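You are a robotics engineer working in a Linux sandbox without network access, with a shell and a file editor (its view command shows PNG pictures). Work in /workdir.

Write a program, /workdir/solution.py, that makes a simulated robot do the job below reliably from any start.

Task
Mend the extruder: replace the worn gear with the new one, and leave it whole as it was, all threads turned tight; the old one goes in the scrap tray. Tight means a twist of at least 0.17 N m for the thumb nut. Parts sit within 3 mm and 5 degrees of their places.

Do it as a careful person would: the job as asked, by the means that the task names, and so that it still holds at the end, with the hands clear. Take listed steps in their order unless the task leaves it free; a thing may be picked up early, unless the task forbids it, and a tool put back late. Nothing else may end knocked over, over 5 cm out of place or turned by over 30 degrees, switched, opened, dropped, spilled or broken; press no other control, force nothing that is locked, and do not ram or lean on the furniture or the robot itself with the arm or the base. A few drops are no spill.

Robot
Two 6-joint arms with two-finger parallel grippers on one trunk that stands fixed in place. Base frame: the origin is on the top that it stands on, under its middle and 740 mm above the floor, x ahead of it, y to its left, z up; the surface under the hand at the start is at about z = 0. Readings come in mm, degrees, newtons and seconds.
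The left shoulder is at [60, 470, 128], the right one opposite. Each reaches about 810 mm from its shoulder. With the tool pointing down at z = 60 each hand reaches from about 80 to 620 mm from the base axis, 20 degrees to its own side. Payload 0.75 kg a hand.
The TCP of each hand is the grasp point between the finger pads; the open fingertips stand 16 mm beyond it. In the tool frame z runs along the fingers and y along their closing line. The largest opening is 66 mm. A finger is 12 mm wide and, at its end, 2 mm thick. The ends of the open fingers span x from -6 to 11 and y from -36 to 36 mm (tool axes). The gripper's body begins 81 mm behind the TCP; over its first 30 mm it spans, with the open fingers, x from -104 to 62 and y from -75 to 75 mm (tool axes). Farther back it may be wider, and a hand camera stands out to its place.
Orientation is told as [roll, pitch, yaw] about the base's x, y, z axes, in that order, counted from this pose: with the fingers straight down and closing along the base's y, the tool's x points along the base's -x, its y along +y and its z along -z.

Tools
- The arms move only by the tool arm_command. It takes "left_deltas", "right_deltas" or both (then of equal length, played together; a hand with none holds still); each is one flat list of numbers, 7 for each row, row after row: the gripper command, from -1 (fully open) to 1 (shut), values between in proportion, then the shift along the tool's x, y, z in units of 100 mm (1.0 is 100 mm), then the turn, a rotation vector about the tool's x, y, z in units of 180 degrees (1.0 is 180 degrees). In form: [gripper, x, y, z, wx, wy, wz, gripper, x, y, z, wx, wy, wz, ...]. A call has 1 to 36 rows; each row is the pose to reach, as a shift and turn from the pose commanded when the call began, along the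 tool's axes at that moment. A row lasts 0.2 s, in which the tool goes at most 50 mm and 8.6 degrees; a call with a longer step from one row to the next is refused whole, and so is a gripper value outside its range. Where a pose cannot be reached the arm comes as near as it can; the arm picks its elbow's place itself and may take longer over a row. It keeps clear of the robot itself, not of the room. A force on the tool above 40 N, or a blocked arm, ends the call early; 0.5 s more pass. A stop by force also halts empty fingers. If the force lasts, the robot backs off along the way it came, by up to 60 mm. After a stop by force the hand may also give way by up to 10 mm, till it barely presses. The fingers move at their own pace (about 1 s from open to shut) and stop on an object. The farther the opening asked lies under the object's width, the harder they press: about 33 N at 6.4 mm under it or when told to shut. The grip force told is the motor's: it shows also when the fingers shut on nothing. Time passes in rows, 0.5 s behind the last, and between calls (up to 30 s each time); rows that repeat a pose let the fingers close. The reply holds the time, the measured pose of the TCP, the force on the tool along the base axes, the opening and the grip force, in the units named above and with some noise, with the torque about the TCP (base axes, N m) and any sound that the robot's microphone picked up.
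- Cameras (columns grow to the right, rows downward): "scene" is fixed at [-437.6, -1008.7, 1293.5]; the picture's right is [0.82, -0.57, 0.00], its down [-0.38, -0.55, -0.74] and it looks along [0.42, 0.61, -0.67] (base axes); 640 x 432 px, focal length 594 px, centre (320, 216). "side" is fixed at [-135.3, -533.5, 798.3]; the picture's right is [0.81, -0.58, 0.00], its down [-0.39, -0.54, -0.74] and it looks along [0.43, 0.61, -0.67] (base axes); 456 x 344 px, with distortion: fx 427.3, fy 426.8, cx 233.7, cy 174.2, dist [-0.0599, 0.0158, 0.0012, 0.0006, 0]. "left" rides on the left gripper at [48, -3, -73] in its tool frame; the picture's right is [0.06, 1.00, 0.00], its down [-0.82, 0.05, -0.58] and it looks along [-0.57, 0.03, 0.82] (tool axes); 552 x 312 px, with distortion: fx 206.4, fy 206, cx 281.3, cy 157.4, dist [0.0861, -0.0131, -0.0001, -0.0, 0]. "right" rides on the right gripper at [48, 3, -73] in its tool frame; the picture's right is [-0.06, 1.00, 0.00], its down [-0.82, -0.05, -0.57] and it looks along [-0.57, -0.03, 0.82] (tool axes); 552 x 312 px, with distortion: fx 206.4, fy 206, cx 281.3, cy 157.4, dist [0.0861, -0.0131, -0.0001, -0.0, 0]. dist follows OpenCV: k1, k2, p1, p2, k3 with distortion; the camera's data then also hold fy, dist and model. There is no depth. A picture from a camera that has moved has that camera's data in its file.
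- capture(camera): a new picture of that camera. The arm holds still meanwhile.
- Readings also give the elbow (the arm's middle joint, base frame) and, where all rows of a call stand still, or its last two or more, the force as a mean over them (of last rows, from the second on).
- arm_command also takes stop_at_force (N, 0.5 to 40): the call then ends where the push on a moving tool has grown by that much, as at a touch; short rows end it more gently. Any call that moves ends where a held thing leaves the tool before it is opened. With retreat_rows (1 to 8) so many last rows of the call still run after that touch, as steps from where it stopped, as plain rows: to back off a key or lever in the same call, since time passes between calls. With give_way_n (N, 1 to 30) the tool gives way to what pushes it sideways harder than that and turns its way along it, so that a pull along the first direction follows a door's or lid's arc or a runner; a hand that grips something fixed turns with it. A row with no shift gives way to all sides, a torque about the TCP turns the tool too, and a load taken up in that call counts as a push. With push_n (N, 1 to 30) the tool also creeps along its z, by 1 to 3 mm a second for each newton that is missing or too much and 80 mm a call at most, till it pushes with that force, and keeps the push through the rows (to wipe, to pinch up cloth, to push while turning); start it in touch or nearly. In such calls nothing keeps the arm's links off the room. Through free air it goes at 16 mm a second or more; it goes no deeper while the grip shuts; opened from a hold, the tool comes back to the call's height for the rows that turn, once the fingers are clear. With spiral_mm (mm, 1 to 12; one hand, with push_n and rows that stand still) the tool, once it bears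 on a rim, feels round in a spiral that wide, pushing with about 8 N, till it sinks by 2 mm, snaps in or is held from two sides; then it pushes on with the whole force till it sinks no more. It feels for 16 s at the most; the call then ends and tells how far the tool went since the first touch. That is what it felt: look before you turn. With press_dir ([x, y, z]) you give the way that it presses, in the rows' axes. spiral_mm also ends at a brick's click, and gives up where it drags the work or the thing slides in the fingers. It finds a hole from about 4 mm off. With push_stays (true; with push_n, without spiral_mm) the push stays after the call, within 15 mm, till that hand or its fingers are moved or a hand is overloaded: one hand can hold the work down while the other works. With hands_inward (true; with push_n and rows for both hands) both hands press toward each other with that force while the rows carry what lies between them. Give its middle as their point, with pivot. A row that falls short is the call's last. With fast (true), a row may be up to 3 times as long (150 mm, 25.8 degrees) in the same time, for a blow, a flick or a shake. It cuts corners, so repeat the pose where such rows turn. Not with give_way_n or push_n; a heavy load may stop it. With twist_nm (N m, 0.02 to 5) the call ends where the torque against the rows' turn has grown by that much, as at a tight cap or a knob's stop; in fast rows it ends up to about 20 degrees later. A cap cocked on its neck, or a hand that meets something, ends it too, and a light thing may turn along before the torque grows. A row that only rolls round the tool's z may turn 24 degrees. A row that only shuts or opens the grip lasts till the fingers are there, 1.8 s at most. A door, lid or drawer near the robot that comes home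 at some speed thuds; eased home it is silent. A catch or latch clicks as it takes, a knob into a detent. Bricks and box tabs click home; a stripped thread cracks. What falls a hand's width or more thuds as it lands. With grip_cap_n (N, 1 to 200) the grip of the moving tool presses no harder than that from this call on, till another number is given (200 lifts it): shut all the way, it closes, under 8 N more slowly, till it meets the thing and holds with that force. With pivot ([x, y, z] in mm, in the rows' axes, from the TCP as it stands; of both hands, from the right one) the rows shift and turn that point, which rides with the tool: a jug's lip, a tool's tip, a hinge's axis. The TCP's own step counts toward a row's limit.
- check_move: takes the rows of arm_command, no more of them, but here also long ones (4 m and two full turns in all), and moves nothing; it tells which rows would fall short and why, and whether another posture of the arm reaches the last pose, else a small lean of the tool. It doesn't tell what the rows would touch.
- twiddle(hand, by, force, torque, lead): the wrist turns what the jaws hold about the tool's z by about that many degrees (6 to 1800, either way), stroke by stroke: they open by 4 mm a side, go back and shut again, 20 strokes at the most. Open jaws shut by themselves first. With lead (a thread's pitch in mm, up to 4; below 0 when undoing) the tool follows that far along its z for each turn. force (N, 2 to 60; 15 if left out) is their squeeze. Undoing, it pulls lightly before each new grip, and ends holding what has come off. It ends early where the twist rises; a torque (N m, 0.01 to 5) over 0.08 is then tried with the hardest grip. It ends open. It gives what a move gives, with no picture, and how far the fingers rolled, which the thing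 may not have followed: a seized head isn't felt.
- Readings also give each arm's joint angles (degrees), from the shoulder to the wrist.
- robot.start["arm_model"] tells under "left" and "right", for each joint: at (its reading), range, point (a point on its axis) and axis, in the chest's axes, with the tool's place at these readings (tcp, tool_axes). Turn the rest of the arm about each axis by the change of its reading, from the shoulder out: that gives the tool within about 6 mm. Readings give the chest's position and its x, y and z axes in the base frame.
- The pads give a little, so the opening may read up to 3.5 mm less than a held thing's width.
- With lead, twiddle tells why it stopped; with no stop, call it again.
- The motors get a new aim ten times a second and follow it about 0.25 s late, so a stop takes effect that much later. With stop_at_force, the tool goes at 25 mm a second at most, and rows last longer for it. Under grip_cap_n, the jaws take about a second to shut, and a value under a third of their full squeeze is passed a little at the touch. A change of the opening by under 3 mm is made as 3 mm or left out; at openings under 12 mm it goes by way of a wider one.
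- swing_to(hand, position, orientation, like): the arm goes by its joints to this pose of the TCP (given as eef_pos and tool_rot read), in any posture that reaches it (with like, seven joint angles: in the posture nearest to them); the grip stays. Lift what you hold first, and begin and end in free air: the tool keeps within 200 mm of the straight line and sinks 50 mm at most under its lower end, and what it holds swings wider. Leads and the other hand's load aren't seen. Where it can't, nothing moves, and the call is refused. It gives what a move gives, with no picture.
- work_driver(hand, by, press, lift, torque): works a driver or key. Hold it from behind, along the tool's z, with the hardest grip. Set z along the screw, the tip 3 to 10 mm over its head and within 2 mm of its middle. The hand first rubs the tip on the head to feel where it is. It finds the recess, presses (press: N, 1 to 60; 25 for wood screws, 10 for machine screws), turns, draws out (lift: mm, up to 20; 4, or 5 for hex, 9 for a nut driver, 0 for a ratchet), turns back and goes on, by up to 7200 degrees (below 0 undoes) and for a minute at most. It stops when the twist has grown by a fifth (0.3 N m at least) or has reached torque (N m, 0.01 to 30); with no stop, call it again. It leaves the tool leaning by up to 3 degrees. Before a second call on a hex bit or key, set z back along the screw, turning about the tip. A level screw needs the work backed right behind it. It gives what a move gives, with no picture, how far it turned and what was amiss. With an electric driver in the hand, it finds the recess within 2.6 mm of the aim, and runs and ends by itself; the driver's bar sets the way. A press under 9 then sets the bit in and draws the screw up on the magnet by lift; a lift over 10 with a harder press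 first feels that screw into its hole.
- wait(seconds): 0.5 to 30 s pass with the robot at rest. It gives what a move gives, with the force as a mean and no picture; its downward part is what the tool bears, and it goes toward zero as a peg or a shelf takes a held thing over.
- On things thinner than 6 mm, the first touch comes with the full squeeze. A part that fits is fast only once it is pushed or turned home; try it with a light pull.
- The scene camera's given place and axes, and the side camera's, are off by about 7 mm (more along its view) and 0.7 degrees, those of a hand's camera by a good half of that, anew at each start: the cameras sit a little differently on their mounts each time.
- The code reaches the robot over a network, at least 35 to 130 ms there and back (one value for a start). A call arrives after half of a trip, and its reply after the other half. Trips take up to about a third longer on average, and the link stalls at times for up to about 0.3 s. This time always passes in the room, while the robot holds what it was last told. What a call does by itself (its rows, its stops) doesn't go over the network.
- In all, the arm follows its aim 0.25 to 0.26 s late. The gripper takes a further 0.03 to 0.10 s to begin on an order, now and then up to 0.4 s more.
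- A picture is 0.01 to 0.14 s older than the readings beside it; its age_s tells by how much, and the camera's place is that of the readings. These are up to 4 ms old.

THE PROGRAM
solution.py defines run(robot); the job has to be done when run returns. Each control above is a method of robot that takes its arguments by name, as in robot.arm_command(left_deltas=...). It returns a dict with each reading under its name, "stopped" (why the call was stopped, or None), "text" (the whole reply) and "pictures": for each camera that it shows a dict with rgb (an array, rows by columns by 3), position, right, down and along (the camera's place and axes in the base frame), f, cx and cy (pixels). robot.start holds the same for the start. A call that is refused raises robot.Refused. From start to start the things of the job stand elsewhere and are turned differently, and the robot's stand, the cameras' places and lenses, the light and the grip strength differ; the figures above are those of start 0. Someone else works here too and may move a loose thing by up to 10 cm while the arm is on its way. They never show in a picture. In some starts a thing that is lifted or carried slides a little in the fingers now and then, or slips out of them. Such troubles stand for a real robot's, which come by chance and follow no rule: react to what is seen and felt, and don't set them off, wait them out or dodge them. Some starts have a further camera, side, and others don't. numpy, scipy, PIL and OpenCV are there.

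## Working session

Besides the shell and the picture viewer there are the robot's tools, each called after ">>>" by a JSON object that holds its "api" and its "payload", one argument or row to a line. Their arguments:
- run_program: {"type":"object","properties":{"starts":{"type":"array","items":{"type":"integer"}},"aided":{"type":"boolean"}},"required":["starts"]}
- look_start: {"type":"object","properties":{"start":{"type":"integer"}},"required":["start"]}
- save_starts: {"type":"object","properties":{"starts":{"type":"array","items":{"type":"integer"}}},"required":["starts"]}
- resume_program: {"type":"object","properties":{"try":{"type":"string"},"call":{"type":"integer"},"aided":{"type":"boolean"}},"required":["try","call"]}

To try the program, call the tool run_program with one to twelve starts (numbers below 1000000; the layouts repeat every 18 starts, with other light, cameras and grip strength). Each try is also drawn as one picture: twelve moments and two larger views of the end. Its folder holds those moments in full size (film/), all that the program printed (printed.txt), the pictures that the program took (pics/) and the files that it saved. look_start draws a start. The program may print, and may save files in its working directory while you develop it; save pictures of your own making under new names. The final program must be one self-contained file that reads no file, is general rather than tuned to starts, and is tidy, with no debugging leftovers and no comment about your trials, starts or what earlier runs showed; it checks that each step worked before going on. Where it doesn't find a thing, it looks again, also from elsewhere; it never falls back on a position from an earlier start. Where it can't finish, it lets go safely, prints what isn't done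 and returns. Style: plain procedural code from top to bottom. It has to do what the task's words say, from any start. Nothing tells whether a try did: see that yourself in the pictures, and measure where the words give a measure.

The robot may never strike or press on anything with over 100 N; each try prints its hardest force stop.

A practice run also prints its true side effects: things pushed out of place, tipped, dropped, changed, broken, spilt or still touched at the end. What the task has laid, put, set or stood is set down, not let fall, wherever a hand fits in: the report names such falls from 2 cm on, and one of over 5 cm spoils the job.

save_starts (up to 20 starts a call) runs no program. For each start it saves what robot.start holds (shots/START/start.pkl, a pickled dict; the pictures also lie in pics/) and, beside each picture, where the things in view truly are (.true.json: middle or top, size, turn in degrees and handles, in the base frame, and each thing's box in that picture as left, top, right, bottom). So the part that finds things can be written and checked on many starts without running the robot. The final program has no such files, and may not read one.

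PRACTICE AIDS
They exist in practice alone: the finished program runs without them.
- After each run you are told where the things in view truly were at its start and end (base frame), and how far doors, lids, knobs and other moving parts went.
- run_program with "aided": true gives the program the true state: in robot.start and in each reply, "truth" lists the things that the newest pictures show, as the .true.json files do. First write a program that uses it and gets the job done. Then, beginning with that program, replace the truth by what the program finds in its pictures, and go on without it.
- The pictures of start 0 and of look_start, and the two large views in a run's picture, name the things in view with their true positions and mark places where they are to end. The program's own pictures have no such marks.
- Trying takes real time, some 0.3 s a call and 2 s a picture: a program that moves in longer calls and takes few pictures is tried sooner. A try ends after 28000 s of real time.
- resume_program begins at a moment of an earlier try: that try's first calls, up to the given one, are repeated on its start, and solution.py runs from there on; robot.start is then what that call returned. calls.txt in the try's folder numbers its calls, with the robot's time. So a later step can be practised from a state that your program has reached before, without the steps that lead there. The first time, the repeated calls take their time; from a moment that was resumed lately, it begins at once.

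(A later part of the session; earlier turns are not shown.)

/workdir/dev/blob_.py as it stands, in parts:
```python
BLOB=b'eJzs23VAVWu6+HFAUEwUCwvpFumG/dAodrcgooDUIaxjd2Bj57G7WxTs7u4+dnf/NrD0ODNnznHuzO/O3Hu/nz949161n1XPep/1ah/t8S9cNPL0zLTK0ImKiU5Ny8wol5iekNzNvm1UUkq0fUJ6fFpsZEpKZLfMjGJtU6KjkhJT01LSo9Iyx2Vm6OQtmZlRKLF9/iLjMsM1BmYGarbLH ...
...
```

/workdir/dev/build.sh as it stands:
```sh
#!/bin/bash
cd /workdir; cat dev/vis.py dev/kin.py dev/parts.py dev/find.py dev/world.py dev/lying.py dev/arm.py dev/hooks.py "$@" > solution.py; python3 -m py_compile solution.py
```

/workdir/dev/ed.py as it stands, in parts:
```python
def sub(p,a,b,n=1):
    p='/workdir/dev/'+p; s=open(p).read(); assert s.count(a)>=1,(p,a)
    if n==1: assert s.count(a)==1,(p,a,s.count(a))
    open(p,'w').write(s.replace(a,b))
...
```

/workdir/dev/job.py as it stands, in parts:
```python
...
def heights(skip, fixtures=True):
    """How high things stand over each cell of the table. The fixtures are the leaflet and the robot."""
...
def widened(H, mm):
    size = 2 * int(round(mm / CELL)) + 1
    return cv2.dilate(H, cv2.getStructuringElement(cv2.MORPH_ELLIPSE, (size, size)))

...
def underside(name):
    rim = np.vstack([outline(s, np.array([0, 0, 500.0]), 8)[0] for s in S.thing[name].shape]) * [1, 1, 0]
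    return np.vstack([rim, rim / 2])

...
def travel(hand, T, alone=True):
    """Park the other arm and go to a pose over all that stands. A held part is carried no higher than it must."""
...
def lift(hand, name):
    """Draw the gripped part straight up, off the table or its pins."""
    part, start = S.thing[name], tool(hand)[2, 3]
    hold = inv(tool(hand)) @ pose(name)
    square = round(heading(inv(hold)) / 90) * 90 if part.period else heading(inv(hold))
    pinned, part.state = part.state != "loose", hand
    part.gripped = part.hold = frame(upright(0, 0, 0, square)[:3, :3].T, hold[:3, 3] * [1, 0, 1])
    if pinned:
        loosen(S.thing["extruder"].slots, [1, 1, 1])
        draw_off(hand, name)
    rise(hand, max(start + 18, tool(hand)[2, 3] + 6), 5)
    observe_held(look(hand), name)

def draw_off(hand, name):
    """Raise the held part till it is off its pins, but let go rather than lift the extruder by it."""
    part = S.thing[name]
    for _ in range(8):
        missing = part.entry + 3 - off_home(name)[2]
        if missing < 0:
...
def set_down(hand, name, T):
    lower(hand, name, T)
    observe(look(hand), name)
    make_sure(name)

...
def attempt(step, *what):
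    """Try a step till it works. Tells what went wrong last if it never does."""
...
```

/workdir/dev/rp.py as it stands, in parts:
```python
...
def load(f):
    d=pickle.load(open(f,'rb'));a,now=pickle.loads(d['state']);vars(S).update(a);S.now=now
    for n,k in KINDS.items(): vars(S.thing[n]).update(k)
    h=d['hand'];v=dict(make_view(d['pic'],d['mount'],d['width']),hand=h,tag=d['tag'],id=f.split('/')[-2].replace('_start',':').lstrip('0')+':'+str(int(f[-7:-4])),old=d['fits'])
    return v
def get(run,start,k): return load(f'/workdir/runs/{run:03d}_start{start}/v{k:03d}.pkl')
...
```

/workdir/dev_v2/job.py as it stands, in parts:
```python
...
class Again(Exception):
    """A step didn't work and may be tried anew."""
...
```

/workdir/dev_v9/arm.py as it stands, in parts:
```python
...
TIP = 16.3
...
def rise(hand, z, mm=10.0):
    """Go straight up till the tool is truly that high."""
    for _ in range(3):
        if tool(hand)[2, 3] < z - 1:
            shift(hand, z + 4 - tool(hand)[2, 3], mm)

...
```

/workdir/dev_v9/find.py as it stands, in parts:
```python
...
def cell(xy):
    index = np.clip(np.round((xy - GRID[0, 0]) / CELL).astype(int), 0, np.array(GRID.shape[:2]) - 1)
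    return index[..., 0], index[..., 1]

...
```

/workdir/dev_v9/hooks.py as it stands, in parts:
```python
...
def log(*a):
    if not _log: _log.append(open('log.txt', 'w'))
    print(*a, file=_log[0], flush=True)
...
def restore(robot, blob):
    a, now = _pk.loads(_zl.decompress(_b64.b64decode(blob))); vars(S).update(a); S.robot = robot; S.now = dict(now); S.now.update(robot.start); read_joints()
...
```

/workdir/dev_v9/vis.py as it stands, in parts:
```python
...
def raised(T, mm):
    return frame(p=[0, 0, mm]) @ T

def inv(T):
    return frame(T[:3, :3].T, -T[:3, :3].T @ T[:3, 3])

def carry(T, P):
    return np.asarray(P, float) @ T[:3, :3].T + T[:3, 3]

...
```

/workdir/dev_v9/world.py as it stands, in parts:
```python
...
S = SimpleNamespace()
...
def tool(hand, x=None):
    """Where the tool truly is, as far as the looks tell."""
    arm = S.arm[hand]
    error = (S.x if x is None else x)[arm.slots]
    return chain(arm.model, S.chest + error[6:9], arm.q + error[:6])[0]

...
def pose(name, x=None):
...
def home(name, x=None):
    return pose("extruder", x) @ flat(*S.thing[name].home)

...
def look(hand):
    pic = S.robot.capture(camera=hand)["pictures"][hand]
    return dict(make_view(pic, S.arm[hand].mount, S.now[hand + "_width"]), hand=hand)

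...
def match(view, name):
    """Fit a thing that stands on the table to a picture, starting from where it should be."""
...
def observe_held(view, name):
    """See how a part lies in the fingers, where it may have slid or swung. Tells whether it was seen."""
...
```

>>> {"api": "run_program", "payload": {
  "starts": [133,134,135,136,137,138,139,140,141,142,143,144]
}}

```text
start 133: the program ran to its end; ended at 1205 s after 854 calls; force stops 0; side effects: none; picture: runs/048_start133/film.png
truly, at the start (base frame, mm): extruder middle [269.0, 99.0, 50.0], turned -94.0 degrees; new gear middle [369.0, 438.0, 15.0], turned -120.0 degrees; idler lever middle [255.0, 67.0, 73.0], turned -94.0 degrees; extruder cover middle [270.0, 110.0, 83.0], turned -94.0 degrees; thumb nut middle [274.0, 165.0, 93.0], turned -94.0 degrees; thumb nut middle [282.0, 56.0, 92.0], turned -94.0 degrees; feed knob middle [271.0, 124.0, 99.0], turned -94.0 degrees; worn gear middle [269.0, 92.0, 68.0], turned -94.0 degrees; extruder tray top [162.0, -165.0, 4.0], turned -71.0 degrees; extruder leaflet middle [463.0, 48.0, 133.0], turned -86.0 degrees; scrap tray middle [162.0, -165.0, 8.0], turned -71.0 degrees; extruder spares tray middle [369.0, 438.0, 8.0], turned -120.0 degrees
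truly, at the end (base frame, mm): extruder middle [268.0, 99.0, 50.0], turned -95.0 degrees; new gear middle [268.0, 92.0, 68.0], turned 146.0 degrees; idler lever middle [254.0, 67.0, 73.0], turned -94.0 degrees; extruder cover middle [268.0, 109.0, 83.0], turned -95.0 degrees; thumb nut middle [274.0, 165.0, 92.0], turned -58.0 degrees; thumb nut middle [281.0, 56.0, 92.0], turned 60.0 degrees; feed knob middle [270.0, 124.0, 99.0], turned -95.0 degrees; worn gear middle [161.0, -165.0, 15.0], turned 179.0 degrees; extruder tray top [162.0, -165.0, 4.0], turned -71.0 degrees; extruder spares tray middle [369.0, 438.0, 8.0], turned -120.0 degrees; scrap tray middle [162.0, -165.0, 8.0], turned -71.0 degrees; extruder leaflet middle [463.0, 48.0, 133.0], turned -86.0 degrees

start 134: the program ran to its end; ended at 1242 s after 884 calls; force stops 0; side effects: none; picture: runs/048_start134/film.png
truly, at the start (base frame, mm): extruder middle [350.0, 105.0, 50.0], turned -124.0 degrees; new gear middle [361.0, 426.0, 15.0], turned -63.0 degrees; idler lever middle [321.0, 84.0, 73.0], turned -124.0 degrees; extruder cover middle [356.0, 115.0, 83.0], turned -124.0 degrees; thumb nut middle [386.0, 160.0, 93.0], turned -124.0 degrees; thumb nut middle [340.0, 62.0, 92.0], turned -124.0 degrees; feed knob middle [364.0, 126.0, 99.0], turned -124.0 degrees; worn gear middle [346.0, 100.0, 68.0], turned -124.0 degrees; extruder tray top [319.0, -136.0, 4.0], turned -118.0 degrees; scrap tray middle [319.0, -136.0, 8.0], turned -118.0 degrees; extruder leaflet middle [599.0, 121.0, 133.0], turned -93.0 degrees; extruder spares tray middle [361.0, 426.0, 8.0], turned -63.0 degrees
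truly, at the end (base frame, mm): extruder middle [349.0, 107.0, 50.0], turned -124.0 degrees; new gear middle [346.0, 101.0, 68.0], turned -172.0 degrees; idler lever middle [321.0, 85.0, 73.0], turned -124.0 degrees; extruder cover middle [356.0, 115.0, 83.0], turned -125.0 degrees; thumb nut middle [386.0, 161.0, 92.0], turned -60.0 degrees; thumb nut middle [339.0, 63.0, 92.0], turned -61.0 degrees; feed knob middle [363.0, 127.0, 99.0], turned -123.0 degrees; worn gear middle [318.0, -136.0, 15.0], turned -150.0 degrees; extruder tray top [319.0, -136.0, 4.0], turned -118.0 degrees; extruder spares tray middle [361.0, 426.0, 8.0], turned -63.0 degrees; scrap tray middle [319.0, -136.0, 8.0], turned -118.0 degrees; extruder leaflet middle [599.0, 121.0, 133.0], turned -93.0 degrees

start 135: the program ran to its end; ended at 1116 s after 812 calls; force stops 0; side effects: none; picture: runs/048_start135/film.png
truly, at the start (base frame, mm): extruder middle [248.0, 138.0, 50.0], turned -85.0 degrees; new gear middle [317.0, 374.0, 15.0], turned -80.0 degrees; idler lever middle [239.0, 104.0, 73.0], turned -85.0 degrees; extruder cover middle [248.0, 149.0, 83.0], turned -85.0 degrees; thumb nut middle [243.0, 204.0, 93.0], turned -85.0 degrees; thumb nut middle [268.0, 98.0, 92.0], turned -85.0 degrees; feed knob middle [246.0, 163.0, 99.0], turned -85.0 degrees; worn gear middle [249.0, 132.0, 68.0], turned -85.0 degrees; extruder tray top [262.0, -212.0, 4.0], turned -106.0 degrees; extruder spares tray middle [317.0, 374.0, 8.0], turned -80.0 degrees; scrap tray middle [262.0, -212.0, 8.0], turned -106.0 degrees; extruder leaflet middle [588.0, 142.0, 133.0], turned -98.0 degrees
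truly, at the end (base frame, mm): extruder middle [248.0, 139.0, 50.0], turned -85.0 degrees; new gear middle [249.0, 132.0, 68.0], turned -158.0 degrees; idler lever middle [240.0, 104.0, 73.0], turned -85.0 degrees; extruder cover middle [248.0, 151.0, 83.0], turned -85.0 degrees; thumb nut middle [243.0, 205.0, 92.0], turned -45.0 degrees; thumb nut middle [268.0, 98.0, 92.0], turned 74.0 degrees; feed knob middle [246.0, 164.0, 99.0], turned -85.0 degrees; worn gear middle [259.0, -211.0, 15.0], turned 165.0 degrees; extruder tray top [262.0, -212.0, 4.0], turned -106.0 degrees; extruder spares tray middle [317.0, 374.0, 8.0], turned -80.0 degrees; scrap tray middle [262.0, -212.0, 8.0], turned -106.0 degrees; extruder leaflet middle [588.0, 142.0, 133.0], turned -98.0 degrees

start 136: the program ran to its end; ended at 1194 s after 832 calls; force stops 0; side effects: none; picture: runs/048_start136/film.png
truly, at the start (base frame, mm): extruder middle [221.0, 178.0, 50.0], turned -105.0 degrees; new gear middle [277.0, 433.0, 15.0], turned -69.0 degrees; idler lever middle [201.0, 149.0, 73.0], turned -105.0 degrees; extruder cover middle [223.0, 189.0, 83.0], turned -105.0 degrees; thumb nut middle [237.0, 242.0, 93.0], turned -105.0 degrees; thumb nut middle [225.0, 133.0, 92.0], turned -105.0 degrees; feed knob middle [227.0, 202.0, 99.0], turned -105.0 degrees; worn gear middle [219.0, 171.0, 68.0], turned -105.0 degrees; extruder tray top [406.0, -155.0, 4.0], turned -91.0 degrees; extruder spares tray middle [277.0, 433.0, 8.0], turned -69.0 degrees; extruder leaflet middle [513.0, 223.0, 133.0], turned -86.0 degrees; spool stand leaflet middle [525.0, -815.0, 173.0], turned -90.0 degrees; scrap tray middle [406.0, -155.0, 8.0], turned -91.0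 degrees
truly, at the end (base frame, mm): extruder middle [220.0, 178.0, 50.0], turned -106.0 degrees; new gear middle [218.0, 171.0, 68.0], turned -166.0 degrees; idler lever middle [199.0, 148.0, 73.0], turned -105.0 degrees; extruder cover middle [223.0, 187.0, 83.0], turned -106.0 degrees; thumb nut middle [238.0, 241.0, 92.0], turned -105.0 degrees; thumb nut middle [224.0, 133.0, 92.0], turned 22.0 degrees; feed knob middle [227.0, 202.0, 99.0], turned -106.0 degrees; worn gear middle [406.0, -153.0, 15.0], turned -88.0 degrees; extruder tray top [406.0, -155.0, 4.0], turned -91.0 degrees; extruder spares tray middle [277.0, 433.0, 8.0], turned -69.0 degrees; extruder leaflet middle [513.0, 223.0, 133.0], turned -86.0 degrees; scrap tray middle [406.0, -155.0, 8.0], turned -91.0 degrees

start 137: the program ran to its end; ended at 1357 s after 925 calls; force stops 0; side effects: none; picture: runs/048_start137/film.png
truly, at the start (base frame, mm): extruder middle [241.0, 30.0, 50.0], turned -70.0 degrees; new gear middle [266.0, 314.0, 15.0], turned -71.0 degrees; idler lever middle [242.0, -5.0, 73.0], turned -70.0 degrees; extruder cover middle [238.0, 41.0, 83.0], turned -70.0 degrees; thumb nut middle [219.0, 92.0, 93.0], turned -70.0 degrees; thumb nut middle [271.0, -4.0, 92.0], turned -70.0 degrees; feed knob middle [233.0, 54.0, 99.0], turned -70.0 degrees; worn gear middle [244.0, 24.0, 68.0], turned -70.0 degrees; extruder tray top [289.0, -240.0, 4.0], turned -67.0 degrees; scrap tray middle [289.0, -240.0, 8.0], turned -67.0 degrees; extruder spares tray middle [266.0, 314.0, 8.0], turned -71.0 degrees; extruder leaflet middle [605.0, 28.0, 133.0], turned -87.0 degrees
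truly, at the end (base frame, mm): extruder middle [244.0, 32.0, 50.0], turned -68.0 degrees; new gear middle [246.0, 25.0, 68.0], turned -104.0 degrees; idler lever middle [244.0, -4.0, 73.0], turned -68.0 degrees; extruder cover middle [239.0, 41.0, 83.0], turned -68.0 degrees; thumb nut middle [219.0, 93.0, 92.0], turned -13.0 degrees; thumb nut middle [274.0, -1.0, 92.0], turned -173.0 degrees; feed knob middle [234.0, 55.0, 99.0], turned -68.0 degrees; worn gear middle [286.0, -240.0, 15.0], turned 179.0 degrees; extruder tray top [289.0, -240.0, 4.0], turned -67.0 degrees; extruder spares tray middle [266.0, 314.0, 8.0], turned -71.0 degrees; scrap tray middle [289.0, -240.0, 8.0], turned -67.0 degrees

start 138: the program ran to its end; ended at 1277 s after 958 calls; force stops 0; side effects: none; picture: runs/048_start138/film.png
truly, at the start (base frame, mm): extruder middle [332.0, 81.0, 50.0], turned -141.0 degrees; new gear middle [428.0, 339.0, 15.0], turned -90.0 degrees; idler lever middle [299.0, 70.0, 73.0], turned -141.0 degrees; extruder cover middle [341.0, 88.0, 83.0], turned -141.0 degrees; thumb nut middle [384.0, 122.0, 93.0], turned -141.0 degrees; thumb nut middle [309.0, 42.0, 92.0], turned -141.0 degrees; feed knob middle [352.0, 97.0, 99.0], turned -141.0 degrees; worn gear middle [327.0, 77.0, 68.0], turned -141.0 degrees; extruder tray top [283.0, -268.0, 4.0], turned -57.0 degrees; extruder leaflet middle [566.0, -17.0, 133.0], turned -95.0 degrees; scrap tray middle [283.0, -268.0, 8.0], turned -57.0 degrees; extruder spares tray middle [428.0, 339.0, 8.0], turned -90.0 degrees
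truly, at the end (base frame, mm): extruder middle [321.0, 88.0, 50.0], turned -146.0 degrees; new gear middle [315.0, 85.0, 68.0], turned 143.0 degrees; idler lever middle [287.0, 79.0, 73.0], turned -146.0 degrees; extruder cover middle [331.0, 94.0, 83.0], turned -146.0 degrees; thumb nut middle [375.0, 126.0, 92.0], turned -149.0 degrees; thumb nut middle [295.0, 51.0, 92.0], turned 17.0 degrees; feed knob middle [341.0, 102.0, 99.0], turned -145.0 degrees; worn gear middle [283.0, -269.0, 15.0], turned -134.0 degrees; extruder tray top [283.0, -268.0, 4.0], turned -57.0 degrees; scrap tray middle [283.0, -268.0, 8.0], turned -57.0 degrees; extruder spares tray middle [428.0, 339.0, 8.0], turned -90.0 degrees

start 139: the program ran to its end; ended at 1194 s after 839 calls; force stops 0; side effects: none; picture: runs/048_start139/film.png
truly, at the start (base frame, mm): extruder middle [322.0, 142.0, 50.0], turned -122.0 degrees; new gear middle [309.0, 405.0, 15.0], turned -112.0 degrees; idler lever middle [294.0, 120.0, 73.0], turned -122.0 degrees; extruder cover middle [328.0, 151.0, 83.0], turned -122.0 degrees; thumb nut middle [358.0, 198.0, 93.0], turned -122.0 degrees; thumb nut middle [313.0, 98.0, 92.0], turned -122.0 degrees; feed knob middle [336.0, 163.0, 99.0], turned -122.0 degrees; worn gear middle [319.0, 136.0, 68.0], turned -122.0 degrees; extruder tray top [221.0, -150.0, 4.0], turned -91.0 degrees; extruder leaflet middle [545.0, 170.0, 133.0], turned -87.0 degrees; scrap tray middle [221.0, -150.0, 8.0], turned -91.0 degrees; extruder spares tray middle [309.0, 405.0, 8.0], turned -112.0 degrees
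truly, at the end (base frame, mm): extruder middle [320.0, 143.0, 50.0], turned -123.0 degrees; new gear middle [316.0, 137.0, 68.0], turned 140.0 degrees; idler lever middle [292.0, 121.0, 73.0], turned -123.0 degrees; extruder cover middle [327.0, 152.0, 83.0], turned -123.0 degrees; thumb nut middle [356.0, 198.0, 92.0], turned 28.0 degrees; thumb nut middle [310.0, 99.0, 92.0], turned -2.0 degrees; feed knob middle [334.0, 164.0, 99.0], turned -123.0 degrees; worn gear middle [222.0, -151.0, 15.0], turned -175.0 degrees; extruder tray top [221.0, -150.0, 4.0], turned -91.0 degrees; extruder spares tray middle [309.0, 405.0, 8.0], turned -112.0 degrees; scrap tray middle [221.0, -150.0, 8.0], turned -91.0 degrees; extruder leaflet middle [545.0, 170.0, 133.0], turned -87.0 degrees

start 140: the program ran to its end; ended at 1355 s after 979 calls; force stops 0; side effects: none; picture: runs/048_start140/film.png
truly, at the start (base frame, mm): extruder middle [304.0, -51.0, 50.0], turned -78.0 degrees; new gear middle [339.0, 281.0, 15.0], turned -79.0 degrees; idler lever middle [300.0, -86.0, 73.0], turned -78.0 degrees; extruder cover middle [302.0, -40.0, 83.0], turned -78.0 degrees; thumb nut middle [290.0, 14.0, 93.0], turned -78.0 degrees; thumb nut middle [329.0, -88.0, 92.0], turned -78.0 degrees; feed knob middle [299.0, -26.0, 99.0], turned -78.0 degrees; worn gear middle [306.0, -57.0, 68.0], turned -78.0 degrees; extruder tray top [429.0, -296.0, 4.0], turned -57.0 degrees; extruder leaflet middle [553.0, 65.0, 133.0], turned -91.0 degrees; scrap tray middle [429.0, -296.0, 8.0], turned -57.0 degrees; extruder spares tray middle [339.0, 281.0, 8.0], turned -79.0 degrees
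truly, at the end (base frame, mm): extruder middle [301.0, -47.0, 50.0], turned -77.0 degrees; new gear middle [302.0, -53.0, 68.0], turned -125.0 degrees; idler lever middle [297.0, -81.0, 73.0], turned -77.0 degrees; extruder cover middle [299.0, -37.0, 83.0], turned -77.0 degrees; thumb nut middle [286.0, 18.0, 92.0], turned -59.0 degrees; thumb nut middle [326.0, -84.0, 92.0], turned -16.0 degrees; feed knob middle [295.0, -22.0, 99.0], turned -78.0 degrees; worn gear middle [427.0, -293.0, 15.0], turned -179.0 degrees; extruder tray top [429.0, -296.0, 4.0], turned -57.0 degrees; extruder spares tray middle [339.0, 281.0, 8.0], turned -79.0 degrees; scrap tray middle [429.0, -296.0, 8.0], turned -57.0 degrees; extruder leaflet middle [553.0, 65.0, 133.0], turned -91.0 degrees

start 141: the program ran to its end; ended at 1223 s after 868 calls; force stops 0; side effects: none; picture: runs/048_start141/film.png
truly, at the start (base frame, mm): extruder middle [312.0, 22.0, 50.0], turned -85.0 degrees; new gear middle [348.0, 362.0, 15.0], turned -128.0 degrees; idler lever middle [303.0, -13.0, 73.0], turned -85.0 degrees; extruder cover middle [311.0, 33.0, 83.0], turned -85.0 degrees; thumb nut middle [306.0, 87.0, 93.0], turned -85.0 degrees; thumb nut middle [332.0, -19.0, 92.0], turned -85.0 degrees; feed knob middle [310.0, 47.0, 99.0], turned -85.0 degrees; worn gear middle [313.0, 15.0, 68.0], turned -85.0 degrees; extruder tray top [445.0, -275.0, 4.0], turned -103.0 degrees; scrap tray middle [445.0, -275.0, 8.0], turned -103.0 degrees; extruder leaflet middle [588.0, 148.0, 133.0], turned -91.0 degrees; extruder spares tray middle [348.0, 362.0, 8.0], turned -128.0 degrees
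truly, at the end (base frame, mm): extruder middle [307.0, 15.0, 50.0], turned -90.0 degrees; new gear middle [308.0, 8.0, 68.0], turned 161.0 degrees; idler lever middle [296.0, -18.0, 73.0], turned -90.0 degrees; extruder cover middle [307.0, 25.0, 83.0], turned -90.0 degrees; thumb nut middle [308.0, 81.0, 92.0], turned -52.0 degrees; thumb nut middle [323.0, -27.0, 92.0], turned -96.0 degrees; feed knob middle [308.0, 40.0, 99.0], turned -91.0 degrees; worn gear middle [440.0, -277.0, 15.0], turned -179.0 degrees; extruder tray top [445.0, -274.0, 4.0], turned -103.0 degrees; extruder spares tray middle [348.0, 362.0, 8.0], turned -128.0 degrees; scrap tray middle [445.0, -274.0, 8.0], turned -103.0 degrees; extruder leaflet middle [588.0, 148.0, 133.0], turned -91.0 degrees

start 142: the program ran to its end; ended at 1159 s after 858 calls; force stops 0; side effects: none; picture: runs/048_start142/film.png
truly, at the start (base frame, mm): extruder middle [209.0, 209.0, 50.0], turned -85.0 degrees; new gear middle [409.0, 466.0, 15.0], turned -92.0 degrees; idler lever middle [199.0, 175.0, 73.0], turned -85.0 degrees; extruder cover middle [208.0, 220.0, 83.0], turned -85.0 degrees; thumb nut middle [203.0, 275.0, 93.0], turned -85.0 degrees; thumb nut middle [228.0, 168.0, 92.0], turned -85.0 degrees; feed knob middle [207.0, 234.0, 99.0], turned -85.0 degrees; worn gear middle [209.0, 202.0, 68.0], turned -85.0 degrees; extruder tray top [258.0, -94.0, 4.0], turned -68.0 degrees; extruder spares tray middle [409.0, 466.0, 8.0], turned -92.0 degrees; spool stand leaflet middle [525.0, -815.0, 173.0], turned -90.0 degrees; scrap tray middle [258.0, -94.0, 8.0], turned -68.0 degrees
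truly, at the end (base frame, mm): extruder middle [209.0, 209.0, 50.0], turned -85.0 degrees; new gear middle [209.0, 202.0, 68.0], turned 178.0 degrees; idler lever middle [200.0, 175.0, 73.0], turned -85.0 degrees; extruder cover middle [208.0, 220.0, 83.0], turned -85.0 degrees; thumb nut middle [204.0, 275.0, 92.0], turned -46.0 degrees; thumb nut middle [228.0, 169.0, 92.0], turned 9.0 degrees; feed knob middle [207.0, 234.0, 99.0], turned -85.0 degrees; worn gear middle [259.0, -94.0, 15.0], turned -163.0 degrees; extruder tray top [258.0, -94.0, 4.0], turned -68.0 degrees; extruder spares tray middle [409.0, 466.0, 8.0], turned -92.0 degrees; scrap tray middle [258.0, -94.0, 8.0], turned -68.0 degrees; extruder leaflet middle [515.0, 63.0, 133.0], turned -92.0 degrees

start 143: the program ran to its end; ended at 1238 s after 882 calls; force stops 0; side effects: none; picture: runs/048_start143/film.png
truly, at the start (base frame, mm): extruder middle [302.0, 88.0, 50.0], turned -155.0 degrees; new gear middle [386.0, 397.0, 15.0], turned -121.0 degrees; idler lever middle [267.0, 85.0, 73.0], turned -155.0 degrees; extruder cover middle [312.0, 93.0, 83.0], turned -155.0 degrees; thumb nut middle [362.0, 116.0, 93.0], turned -155.0 degrees; thumb nut middle [271.0, 56.0, 92.0], turned -155.0 degrees; feed knob middle [325.0, 99.0, 99.0], turned -155.0 degrees; worn gear middle [296.0, 85.0, 68.0], turned -155.0 degrees; extruder tray top [280.0, -179.0, 4.0], turned -116.0 degrees; scrap tray middle [280.0, -179.0, 8.0], turned -116.0 degrees; extruder leaflet middle [552.0, 44.0, 133.0], turned -95.0 degrees; extruder spares tray middle [386.0, 397.0, 8.0], turned -121.0 degrees
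truly, at the end (base frame, mm): extruder middle [297.0, 95.0, 50.0], turned -158.0 degrees; new gear middle [291.0, 92.0, 68.0], turned -87.0 degrees; idler lever middle [262.0, 93.0, 73.0], turned -158.0 degrees; extruder cover middle [309.0, 98.0, 83.0], turned -158.0 degrees; thumb nut middle [358.0, 119.0, 92.0], turned 167.0 degrees; thumb nut middle [264.0, 64.0, 92.0], turned -106.0 degrees; feed knob middle [320.0, 104.0, 99.0], turned -158.0 degrees; worn gear middle [284.0, -181.0, 15.0], turned 0.0 degrees; extruder tray top [280.0, -179.0, 4.0], turned -116.0 degrees; scrap tray middle [280.0, -179.0, 8.0], turned -116.0 degrees; extruder spares tray middle [386.0, 397.0, 8.0], turned -121.0 degrees; extruder leaflet middle [552.0, 44.0, 133.0], turned -95.0 degrees

start 144: the program ran to its end; ended at 1145 s after 834 calls; force stops 0; side effects: none; picture: runs/048_start144/film.png
truly, at the start (base frame, mm): extruder middle [242.0, 126.0, 50.0], turned -50.0 degrees; new gear middle [309.0, 370.0, 15.0], turned -112.0 degrees; idler lever middle [254.0, 93.0, 73.0], turned -50.0 degrees; extruder cover middle [235.0, 135.0, 83.0], turned -50.0 degrees; thumb nut middle [200.0, 177.0, 93.0], turned -50.0 degrees; thumb nut middle [281.0, 104.0, 92.0], turned -50.0 degrees; feed knob middle [226.0, 146.0, 99.0], turned -50.0 degrees; worn gear middle [246.0, 121.0, 68.0], turned -50.0 degrees; extruder tray top [404.0, -216.0, 4.0], turned -99.0 degrees; scrap tray middle [404.0, -216.0, 8.0], turned -99.0 degrees; extruder spares tray middle [309.0, 370.0, 8.0], turned -112.0 degrees; extruder leaflet middle [579.0, 142.0, 133.0], turned -95.0 degrees
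truly, at the end (base frame, mm): extruder middle [242.0, 128.0, 50.0], turned -50.0 degrees; new gear middle [247.0, 122.0, 68.0], turned -147.0 degrees; idler lever middle [254.0, 94.0, 73.0], turned -50.0 degrees; extruder cover middle [235.0, 135.0, 83.0], turned -50.0 degrees; thumb nut middle [199.0, 178.0, 92.0], turned -159.0 degrees; thumb nut middle [281.0, 106.0, 92.0], turned -39.0 degrees; feed knob middle [226.0, 147.0, 99.0], turned -50.0 degrees; worn gear middle [400.0, -217.0, 15.0], turned -129.0 degrees; extruder tray top [404.0, -216.0, 4.0], turned -99.0 degrees; extruder spares tray middle [309.0, 370.0, 8.0], turned -112.0 degrees; scrap tray middle [404.0, -216.0, 8.0], turned -99.0 degrees; extruder leaflet middle [579.0, 142.0, 133.0], turned -95.0 degrees
```

```bash
cd /workdir; ls runs/048_start137 | head; wc -c runs/048_start*/printed.txt | tail -13; head -3 runs/048_start137/calls.txt | cut -c1-250; grep -c . runs/048_start137/calls.txt; for d in runs/048_start*; do echo "${d##*_}: left-tool $(grep -c -i 'left the tool' $d/calls.txt) waits $(grep -c ' wait' $d/calls.txt)"; done; grep -m3 ' wait' runs/048_start137/calls.txt | cut -c1-250; cmp solution.py final_v9.py && echo same
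```

```text
calls.txt
film
film.png
pics
printed.txt
solution.py
0 runs/048_start133/printed.txt
0 runs/048_start134/printed.txt
0 runs/048_start135/printed.txt
0 runs/048_start136/printed.txt
0 runs/048_start137/printed.txt
0 runs/048_start138/printed.txt
0 runs/048_start139/printed.txt
0 runs/048_start140/printed.txt
0 runs/048_start141/printed.txt
0 runs/048_start142/printed.txt
0 runs/048_start143/printed.txt
0 runs/048_start144/printed.txt
0 total
1 2.9 s arm_command
2 5.4 s arm_command
3 5.5 s capture
925
start133: left-tool 0 waits 14
start134: left-tool 0 waits 23
start135: left-tool 0 waits 15
start136: left-tool 0 waits 24
start137: left-tool 0 waits 23
start138: left-tool 0 waits 19
start139: left-tool 0 waits 12
start140: left-tool 0 waits 29
start141: left-tool 0 waits 12
start142: left-tool 0 waits 28
start143: left-tool 0 waits 14
start144: left-tool 0 waits 12
716 1066.3 s wait
718 1068.8 s wait
720 1071.2 s wait
same
```

View /workdir/runs/048_start137/film.png

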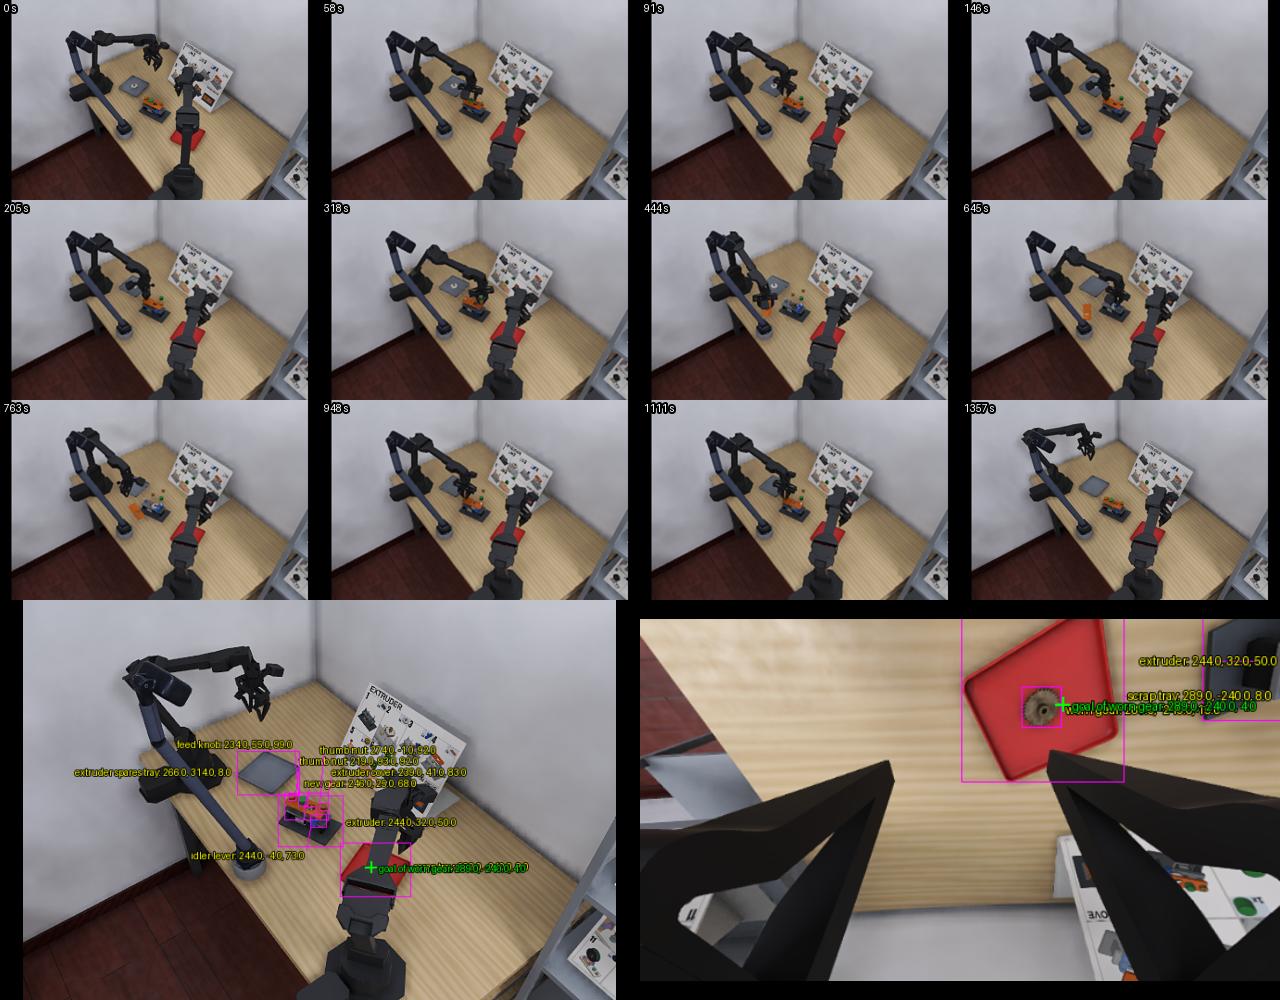

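```bash
cd /workdir; python3 - <<'E'
import glob,re,ast
for run in ('046','048'):
    out=[]
    for d in sorted(glob.glob(f'runs/{run}_start*')):
        r=[l.split() for l in open(d+'/calls.txt') if l[0].isdigit()]
        t=[float(x[1]) for x in r]
        g=[(int(t[i]),round(t[i]-t[i-1],1)) for i in range(1,len(r)) if t[i]-t[i-1]>11.5 and t[i]>70]
        if g: out.append((d[-3:],g))
    print(run,'long pauses',out)
best=[]
for d in sorted(glob.glob('runs/04[567]_start*')):
    last=None
    for l in open(d+'/log.txt'):
        if l.startswith('   felt'):
            f=ast.literal_eval(l[8:].strip()); m=max(sum(f[max(i-1,0):i+1])/2 for i in range(len(f))); last=max(m,last or 0)
        if l.startswith('== put_on_nut'): best.append(last); last=None
print(len(best),min(best),max(best))
E
grep -h '!!' runs/04[567]_start*/log.txt | sort | uniq -c; python3 -m py_compile solution.py && cmp solution.py runs/048_start144/solution.py && echo "solution.py is the file that was tried"
```

```text
046 long pauses [('109', [(1147, 17.2)]), ('119', [(751, 14.2), (841, 12.6)])]
048 long pauses [('137', [(762, 13.5), (854, 11.7)])]
72 0.295 0.365
      1 !! the cover doesn't go down to its seat
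      1 !! the cover is not where it was
      1 !! the cover slipped out of the fingers
      2 !! the knob is not where it was
      3 !! the lever is not where it was
      1 !! the new gear is not where it was
      1 !! the nut A is not where it was
      1 !! the nut B is not where it was
      1 !! the nut B slipped out of the fingers
      1 !! the worn gear is not where it was
solution.py is the file that was tried
```

```bash
cd /workdir; python3 - <<'E'
import glob,cv2,numpy as np
d='runs/048_start137'
r=[l.split() for l in open(d+'/calls.txt') if l[0].isdigit()]
caps=[float(x[1]) for x in r if x[3]=='capture']
p=sorted(f for f in glob.glob(d+'/pics/*.png'))
print(len(caps),len(p),p[:6])
p=p[len(p)-len(caps):]
sel=[(t,f) for t,f in zip(caps,p) if 695<t<790][:12]
ims=[]
for t,f in sel:
    im=cv2.resize(cv2.imread(f),(368,208));cv2.putText(im,str(t),(4,16),0,.6,(0,255,255),2);ims.append(im)
while len(ims)%3: ims.append(np.zeros_like(ims[0]))
cv2.imwrite('pics/m.png',np.vstack([np.hstack(ims[i:i+3]) for i in range(0,len(ims),3)]))
E
```

```text
164 168 ['runs/048_start137/pics/000_left.png', 'runs/048_start137/pics/000_right.png', 'runs/048_start137/pics/000_scene.png', 'runs/048_start137/pics/000_side.png', 'runs/048_start137/pics/004_scene.png', 'runs/048_start137/pics/005_side.png']
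```

View /workdir/pics/m.png

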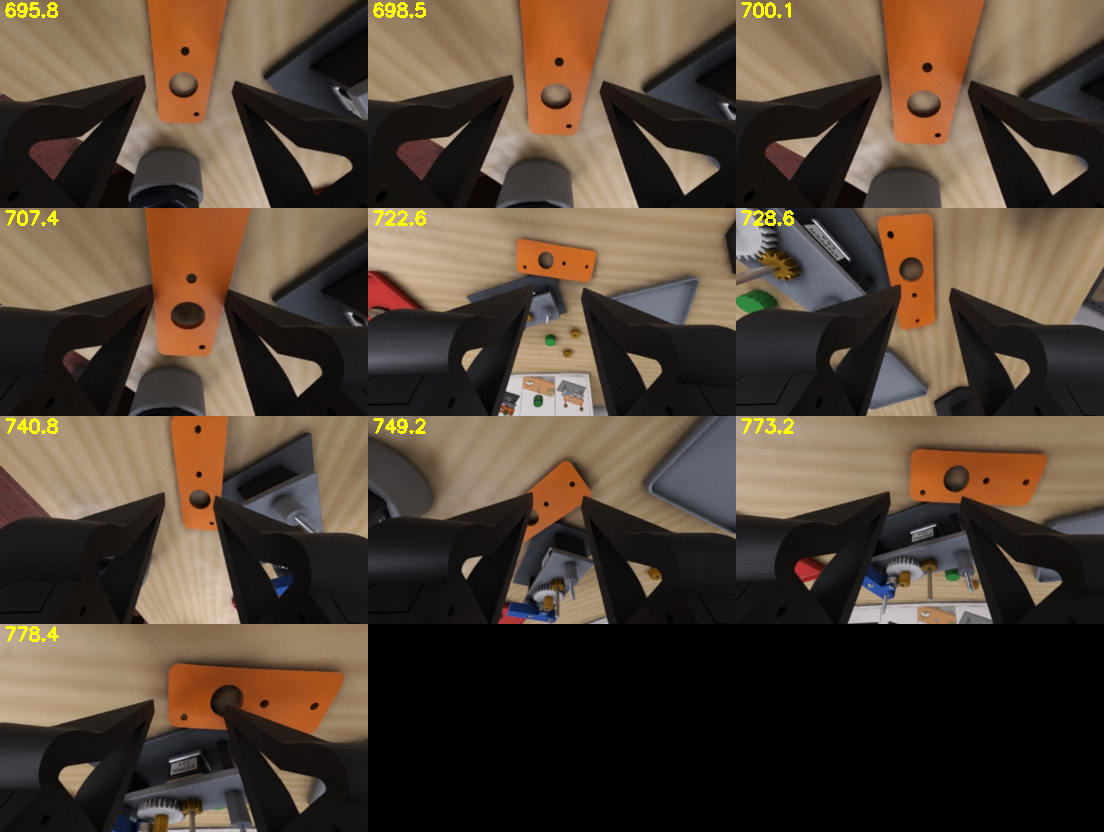

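```bash
cd /workdir; python3 - <<'E'
import glob,re
import numpy as np
rows=[]
for d in sorted(glob.glob('runs/03[3-9]_start*')+glob.glob('runs/04[0-7]_start*')):
    try: L=open(d+'/log.txt').read().split('\n')
    except: continue
    k=int(d.split('start')[1]); last=None; holds=[]
    for i,l in enumerate(L):
        if l.startswith('   hold'):
            name=re.match(r'\s*v\d+ (.*?) (ok|NO)',L[i-1]).group(1); z=float(re.findall(r'[-\d.]+',l)[2]); holds.append((name,z,i))
        if 'slipped' in l:
            n=l.split('the ')[1].split(' slipped')[0]
            print(d[5:8],k,'layout',k%18,n,[z for m,z,j in holds if m==n and i-j<25],L[i-1][:46])
    for m,z,j in holds:
        if m=='cover' and z>1.8: rows.append((d[5:8],k,z,any('slipped' in x for x in L[j:j+8])))
print(rows)
E
```

```text
038 44 layout 8 cover [] 708.1 l [  53.6 -189.2   23.8] F [ 1.4 -3.2  0
038 49 layout 13 cover [-0.0, 0.1] 687.4 l [ -9.7  -0.1 108.3] F [-0.5 -0.4 -0.1]
039 63 layout 9 nut A [-0.2] 744.1 l [-69.1  76.1  53.2] F [ 0.9 -1.2 -0.8]
040 66 layout 12 nut A [0.0] 737.5 l [-65.7 -71.3  75.5] F [-2.   2.  -1.2]
040 75 layout 3 cover [0.1] 710.1 l [-116.8   96.1   72. ] F [ 0.7 -0.4  0
041 78 layout 6 cover [] 713.7 l [-194.4  -20.9   19.3] F [-1.8  1.9  1
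041 84 layout 12 cover [-0.0] 743.2 l [  76.  -222.    36.5] F [-0.1  1.1  0
041 86 layout 14 cover [] 716.2 r [ 105.1 -156.8   16. ] F [-0.4 -1.  -8
043 88 layout 16 cover [] 395.4 l [-10.9  13.3 105.8] F [3.4 0.9 0.3] Mz
046 114 layout 6 nut B [0.6] 355.9 l [ 1.5 57.4 80.4] F [-3.3  3.5 -1.6] Mz
046 119 layout 11 cover [3.8] 707.5 l [-13.6  -3.6 134.9] F [-0.4  0.6 -1.1]
[('039', 43, 3.5, False), ('039', 55, 4.7, False), ('045', 101, 3.2, False), ('045', 102, 4.6, False), ('046', 119, 3.8, True), ('047', 126, 3.0, False)]
```

```bash
cd /workdir/dev; cat > t50.py <<'E'
from rp import *
import rp
v=get(46,119,93); observe_held(v,'cover')
got=[]
rp.rest=lambda h:None
rp.rise=lambda h,z,mm=10:print('rise to',round(z,1))
rp.aim_for=lambda h,T:T
rp.play=lambda h,poses,**k:got.extend(poses)
rp.move=lambda h,T,mm:None
part=S.thing['cover']; travel('left',raised(home('cover'),part.entry+22)@inv(part.hold))
H=heights(['cover']); E=inv(pose('extruder'))
for k,T in enumerate(got):
    P=carry(T@part.hold,underside('cover'))
    c=lambda m:(P[:,2]-widened(H,m)[cell(P[:,:2])]).min()
    print(k+1,carry(E@T,[0,0,TIP]).round(0),'clear',round(c(3)),round(c(10)),round(c(16)))
E
python3 t50.py; cd ..; for a in "039 43" "039 55" "045 101" "045 102" "047 126"; do set -- $a; grep -B2 -m1 -E "^   hold \[ *-?[0-9.]+ +-?[0-9.]+ +[34]\.[0-9]* *\]" runs/$1_start$2/log.txt | head -2 | cut -c1-60 | tr '\n' ' '; echo; done
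```

```text
   hold [-0.12 -0.06  3.82] [ 0.08 -1.55 -0.12]
rise to 51.9
rise to 45.9
1 [-158.  -92.   44.] clear 38 38 38
2 [-148.  -86.   44.] clear 38 38 38
3 [-138.  -80.   43.] clear 38 38 38
4 [-128.  -74.   43.] clear 38 38 38
5 [-118.  -68.   46.] clear 40 32 32
6 [-114.  -65.   56.] clear 42 42 42
7 [-109.  -62.   66.] clear 52 52 52
8 [-105.  -59.   77.] clear 63 63 63
9 [-96. -54.  79.] clear 65 20 20
10 [-92. -51.  90.] clear 31 31 30
11 [-88. -49. 101.] clear 42 41 41
12 [-82. -45. 109.] clear 50 50 25
13 [-77. -42. 119.] clear 60 35 35
14 [-68. -36. 121.] clear 37 20 20
15 [-59. -31. 125.] clear 24 24 20
16 [-49. -25. 125.] clear 20 20 20
17 [-38. -18. 125.] clear 24 20 20
18 [-28. -12. 125.] clear 20 20 20
19 [-18.  -6. 125.] clear 24 20 20
20 [ -9.   0. 127.] clear 43 22 22
21 [ -9.   0. 127.] clear 43 22 22
398.5 l [-165.5 -115.    36.4] F [ 0.7 -1.   3.4] Mz 0.06 q6   v52 cover ok good 0.99 n 206 sur 1.7 d [ 0.9 -0.1 -3.5  0. 
383.3 l [-130.  -116.4   38.9] F [ 1.3 -3.1  2.6] Mz -0.06 q   v52 cover ok good 0.99 n 202 sur 2.0 d [ 0.5 -0.  -4.7  0. 
407.7 l [-153.   -86.4   33.3] F [ 1.4 -8.8 -0.3] Mz 0.08 q6   v52 cover ok good 0.97 n 194 sur 1.3 d [-0.  -0.  -3.2 -0. 
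74.8 l [ -54.  -127.3   37.9] F [ 7.3 -9.2 -2.1] Mz -0.06 q6   v11 knob ok good 0.86 n 54 sur 2.5 d [-0.2  0.7 -4.3 -3.4  
412.3 l [-178.6  -34.6   39. ] F [ 0.4 -4.1  2. ] Mz -0.01 q   v52 cover ok good 0.98 n 197 sur 1.2 d [ 0.  -0.1 -3.  -0. 
```

```bash
cd /workdir/dev; cat > e1.py <<'E'
from ed import *
sub('job.py','''    """Draw the gripped part straight up, off the table or its pins."""
    part, start = S.thing[name], tool(hand)[2, 3]
    hold = inv(tool(hand)) @ pose(name)
''','''    """Draw the gripped part straight up, off the table or its pins. One that is barely held goes back down."""
    part, start, place = S.thing[name], tool(hand)[2, 3], pose(name)
    hold = inv(tool(hand)) @ place
''')
sub('job.py','''    rise(hand, max(start + 18, tool(hand)[2, 3] + 6), 5)
    observe_held(look(hand), name)
''','''    rise(hand, max(start + 18, tool(hand)[2, 3] + 6), 5)
    observe_held(look(hand), name)
    gripped_mm = max(s["z"][1] for s in part.shape) - carry(inv(part.hold), [0, 0, TIP])[2]
    log('   gripped', name, round(gripped_mm, 1))
    if gripped_mm < 3 and not pinned:
        set_down(hand, name, place)
        raise Again(f"the {name} slid in the fingers")
''')
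E
python3 e1.py; python3 final.py; ./build.sh dev/job.py
```

```text
unused [] dups []
long []
1894 lines
```

>>> {"api": "run_program", "payload": {
  "starts": [119,137]
}}

```text
start 119: the program ran to its end; ended at 1126 s after 821 calls; force stops 0; side effects: none; picture: runs/049_start119/film.png
truly, at the start (base frame, mm): extruder middle [242.0, 30.0, 50.0], turned -70.0 degrees; new gear middle [266.0, 314.0, 15.0], turned -71.0 degrees; idler lever middle [242.0, -5.0, 73.0], turned -70.0 degrees; extruder cover middle [238.0, 41.0, 83.0], turned -70.0 degrees; thumb nut middle [219.0, 92.0, 93.0], turned -70.0 degrees; thumb nut middle [271.0, -4.0, 92.0], turned -70.0 degrees; feed knob middle [233.0, 54.0, 99.0], turned -70.0 degrees; worn gear middle [244.0, 24.0, 68.0], turned -70.0 degrees; extruder tray top [289.0, -240.0, 4.0], turned -67.0 degrees; scrap tray middle [289.0, -240.0, 8.0], turned -67.0 degrees; extruder leaflet middle [605.0, 28.0, 133.0], turned -87.0 degrees; extruder spares tray middle [266.0, 314.0, 8.0], turned -71.0 degrees
truly, at the end (base frame, mm): extruder middle [243.0, 30.0, 50.0], turned -69.0 degrees; new gear middle [246.0, 23.0, 68.0], turned -105.0 degrees; idler lever middle [244.0, -6.0, 73.0], turned -69.0 degrees; extruder cover middle [239.0, 39.0, 83.0], turned -70.0 degrees; thumb nut middle [220.0, 92.0, 92.0], turned -13.0 degrees; thumb nut middle [273.0, -4.0, 92.0], turned 119.0 degrees; feed knob middle [234.0, 53.0, 99.0], turned -71.0 degrees; worn gear middle [286.0, -240.0, 15.0], turned 179.0 degrees; extruder tray top [289.0, -240.0, 4.0], turned -67.0 degrees; extruder spares tray middle [266.0, 314.0, 8.0], turned -71.0 degrees; scrap tray middle [289.0, -240.0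, 8.0], turned -67.0 degrees

start 137: the program ran to its end; ended at 1270 s after 893 calls; force stops 0; side effects: none; picture: runs/049_start137/film.png
truly, at the start (base frame, mm): extruder middle [241.0, 30.0, 50.0], turned -70.0 degrees; new gear middle [266.0, 314.0, 15.0], turned -71.0 degrees; idler lever middle [242.0, -5.0, 73.0], turned -70.0 degrees; extruder cover middle [238.0, 41.0, 83.0], turned -70.0 degrees; thumb nut middle [219.0, 92.0, 93.0], turned -70.0 degrees; thumb nut middle [271.0, -4.0, 92.0], turned -70.0 degrees; feed knob middle [233.0, 54.0, 99.0], turned -70.0 degrees; worn gear middle [244.0, 24.0, 68.0], turned -70.0 degrees; extruder tray top [289.0, -240.0, 4.0], turned -67.0 degrees; scrap tray middle [289.0, -240.0, 8.0], turned -67.0 degrees; extruder spares tray middle [266.0, 314.0, 8.0], turned -71.0 degrees; extruder leaflet middle [605.0, 28.0, 133.0], turned -87.0 degrees
truly, at the end (base frame, mm): extruder middle [244.0, 30.0, 50.0], turned -69.0 degrees; new gear middle [246.0, 23.0, 68.0], turned -105.0 degrees; idler lever middle [245.0, -6.0, 73.0], turned -69.0 degrees; extruder cover middle [240.0, 39.0, 83.0], turned -69.0 degrees; thumb nut middle [220.0, 91.0, 92.0], turned 17.0 degrees; thumb nut middle [274.0, -4.0, 92.0], turned 115.0 degrees; feed knob middle [235.0, 53.0, 99.0], turned -69.0 degrees; worn gear middle [286.0, -240.0, 15.0], turned -174.0 degrees; extruder tray top [289.0, -240.0, 4.0], turned -67.0 degrees; extruder spares tray middle [266.0, 314.0, 8.0], turned -71.0 degrees; scrap tray middle [289.0, -240.0, 8.0], turned -67.0 degrees
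```

```bash
cd /workdir; for d in runs/049_start*; do echo "${d##*_}: $(grep -E '!!|gripped' $d/log.txt | tr -s ' ' | tr '\n' ';')"; done
```

```text
start119:  gripped knob 15.3; gripped nut A 11.4; gripped nut B 11.0; gripped cover 8.8; gripped lever 9.9; gripped worn gear 12.6; gripped new gear 12.9; gripped lever 9.9; gripped cover 6.0; gripped nut A 11.9; gripped nut B 12.1; gripped knob 14.9;
start137:  gripped knob 14.3; gripped nut A 11.8; gripped nut B 12.3; gripped cover 9.7; gripped lever 10.2; gripped worn gear 10.6; gripped new gear 11.9; gripped lever 10.5; gripped cover 5.8; gripped nut A 11.7; gripped nut B 11.8; gripped knob 15.4;
```

```bash
cd /workdir/dev; cat > t51.py <<'E'
from rp import *
import zlib,base64
get(46,119,92); place=pose('cover'); print(S.thing['cover'].state)
d=pickle.load(open('/workdir/runs/046_start119/v093.pkl','rb'))
open('blob_.py','w').write(f"BLOB={base64.b64encode(zlib.compress(d['state']))!r}\nPLACE=np.array({place.tolist()!r})\n")
E
python3 t51.py; awk '$2>699 && $2<703' ../runs/046_start119/calls.txt; cat > x17.py <<'E'
def run(robot):
    restore(robot, BLOB)
    hand, name = 'left', 'cover'; part = S.thing[name]
    observe_held(look(hand), name)
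    gripped_mm = max(s["z"][1] for s in part.shape) - carry(inv(part.hold), [0, 0, TIP])[2]
    log('   gripped', name, round(gripped_mm, 1))
    if gripped_mm < 3:
        try: set_down(hand, name, PLACE)
        except Again as e: log('!!', e)
    print(attempt(put_on, 'cover'))
    attempt(clear_hands)
E
./build.sh dev/job.py dev/blob_.py dev/x17.py
```

```text
loose
500 699.1 s arm_command
501 700.8 s arm_command
502 700.9 s capture
503 702.4 s arm_command
```

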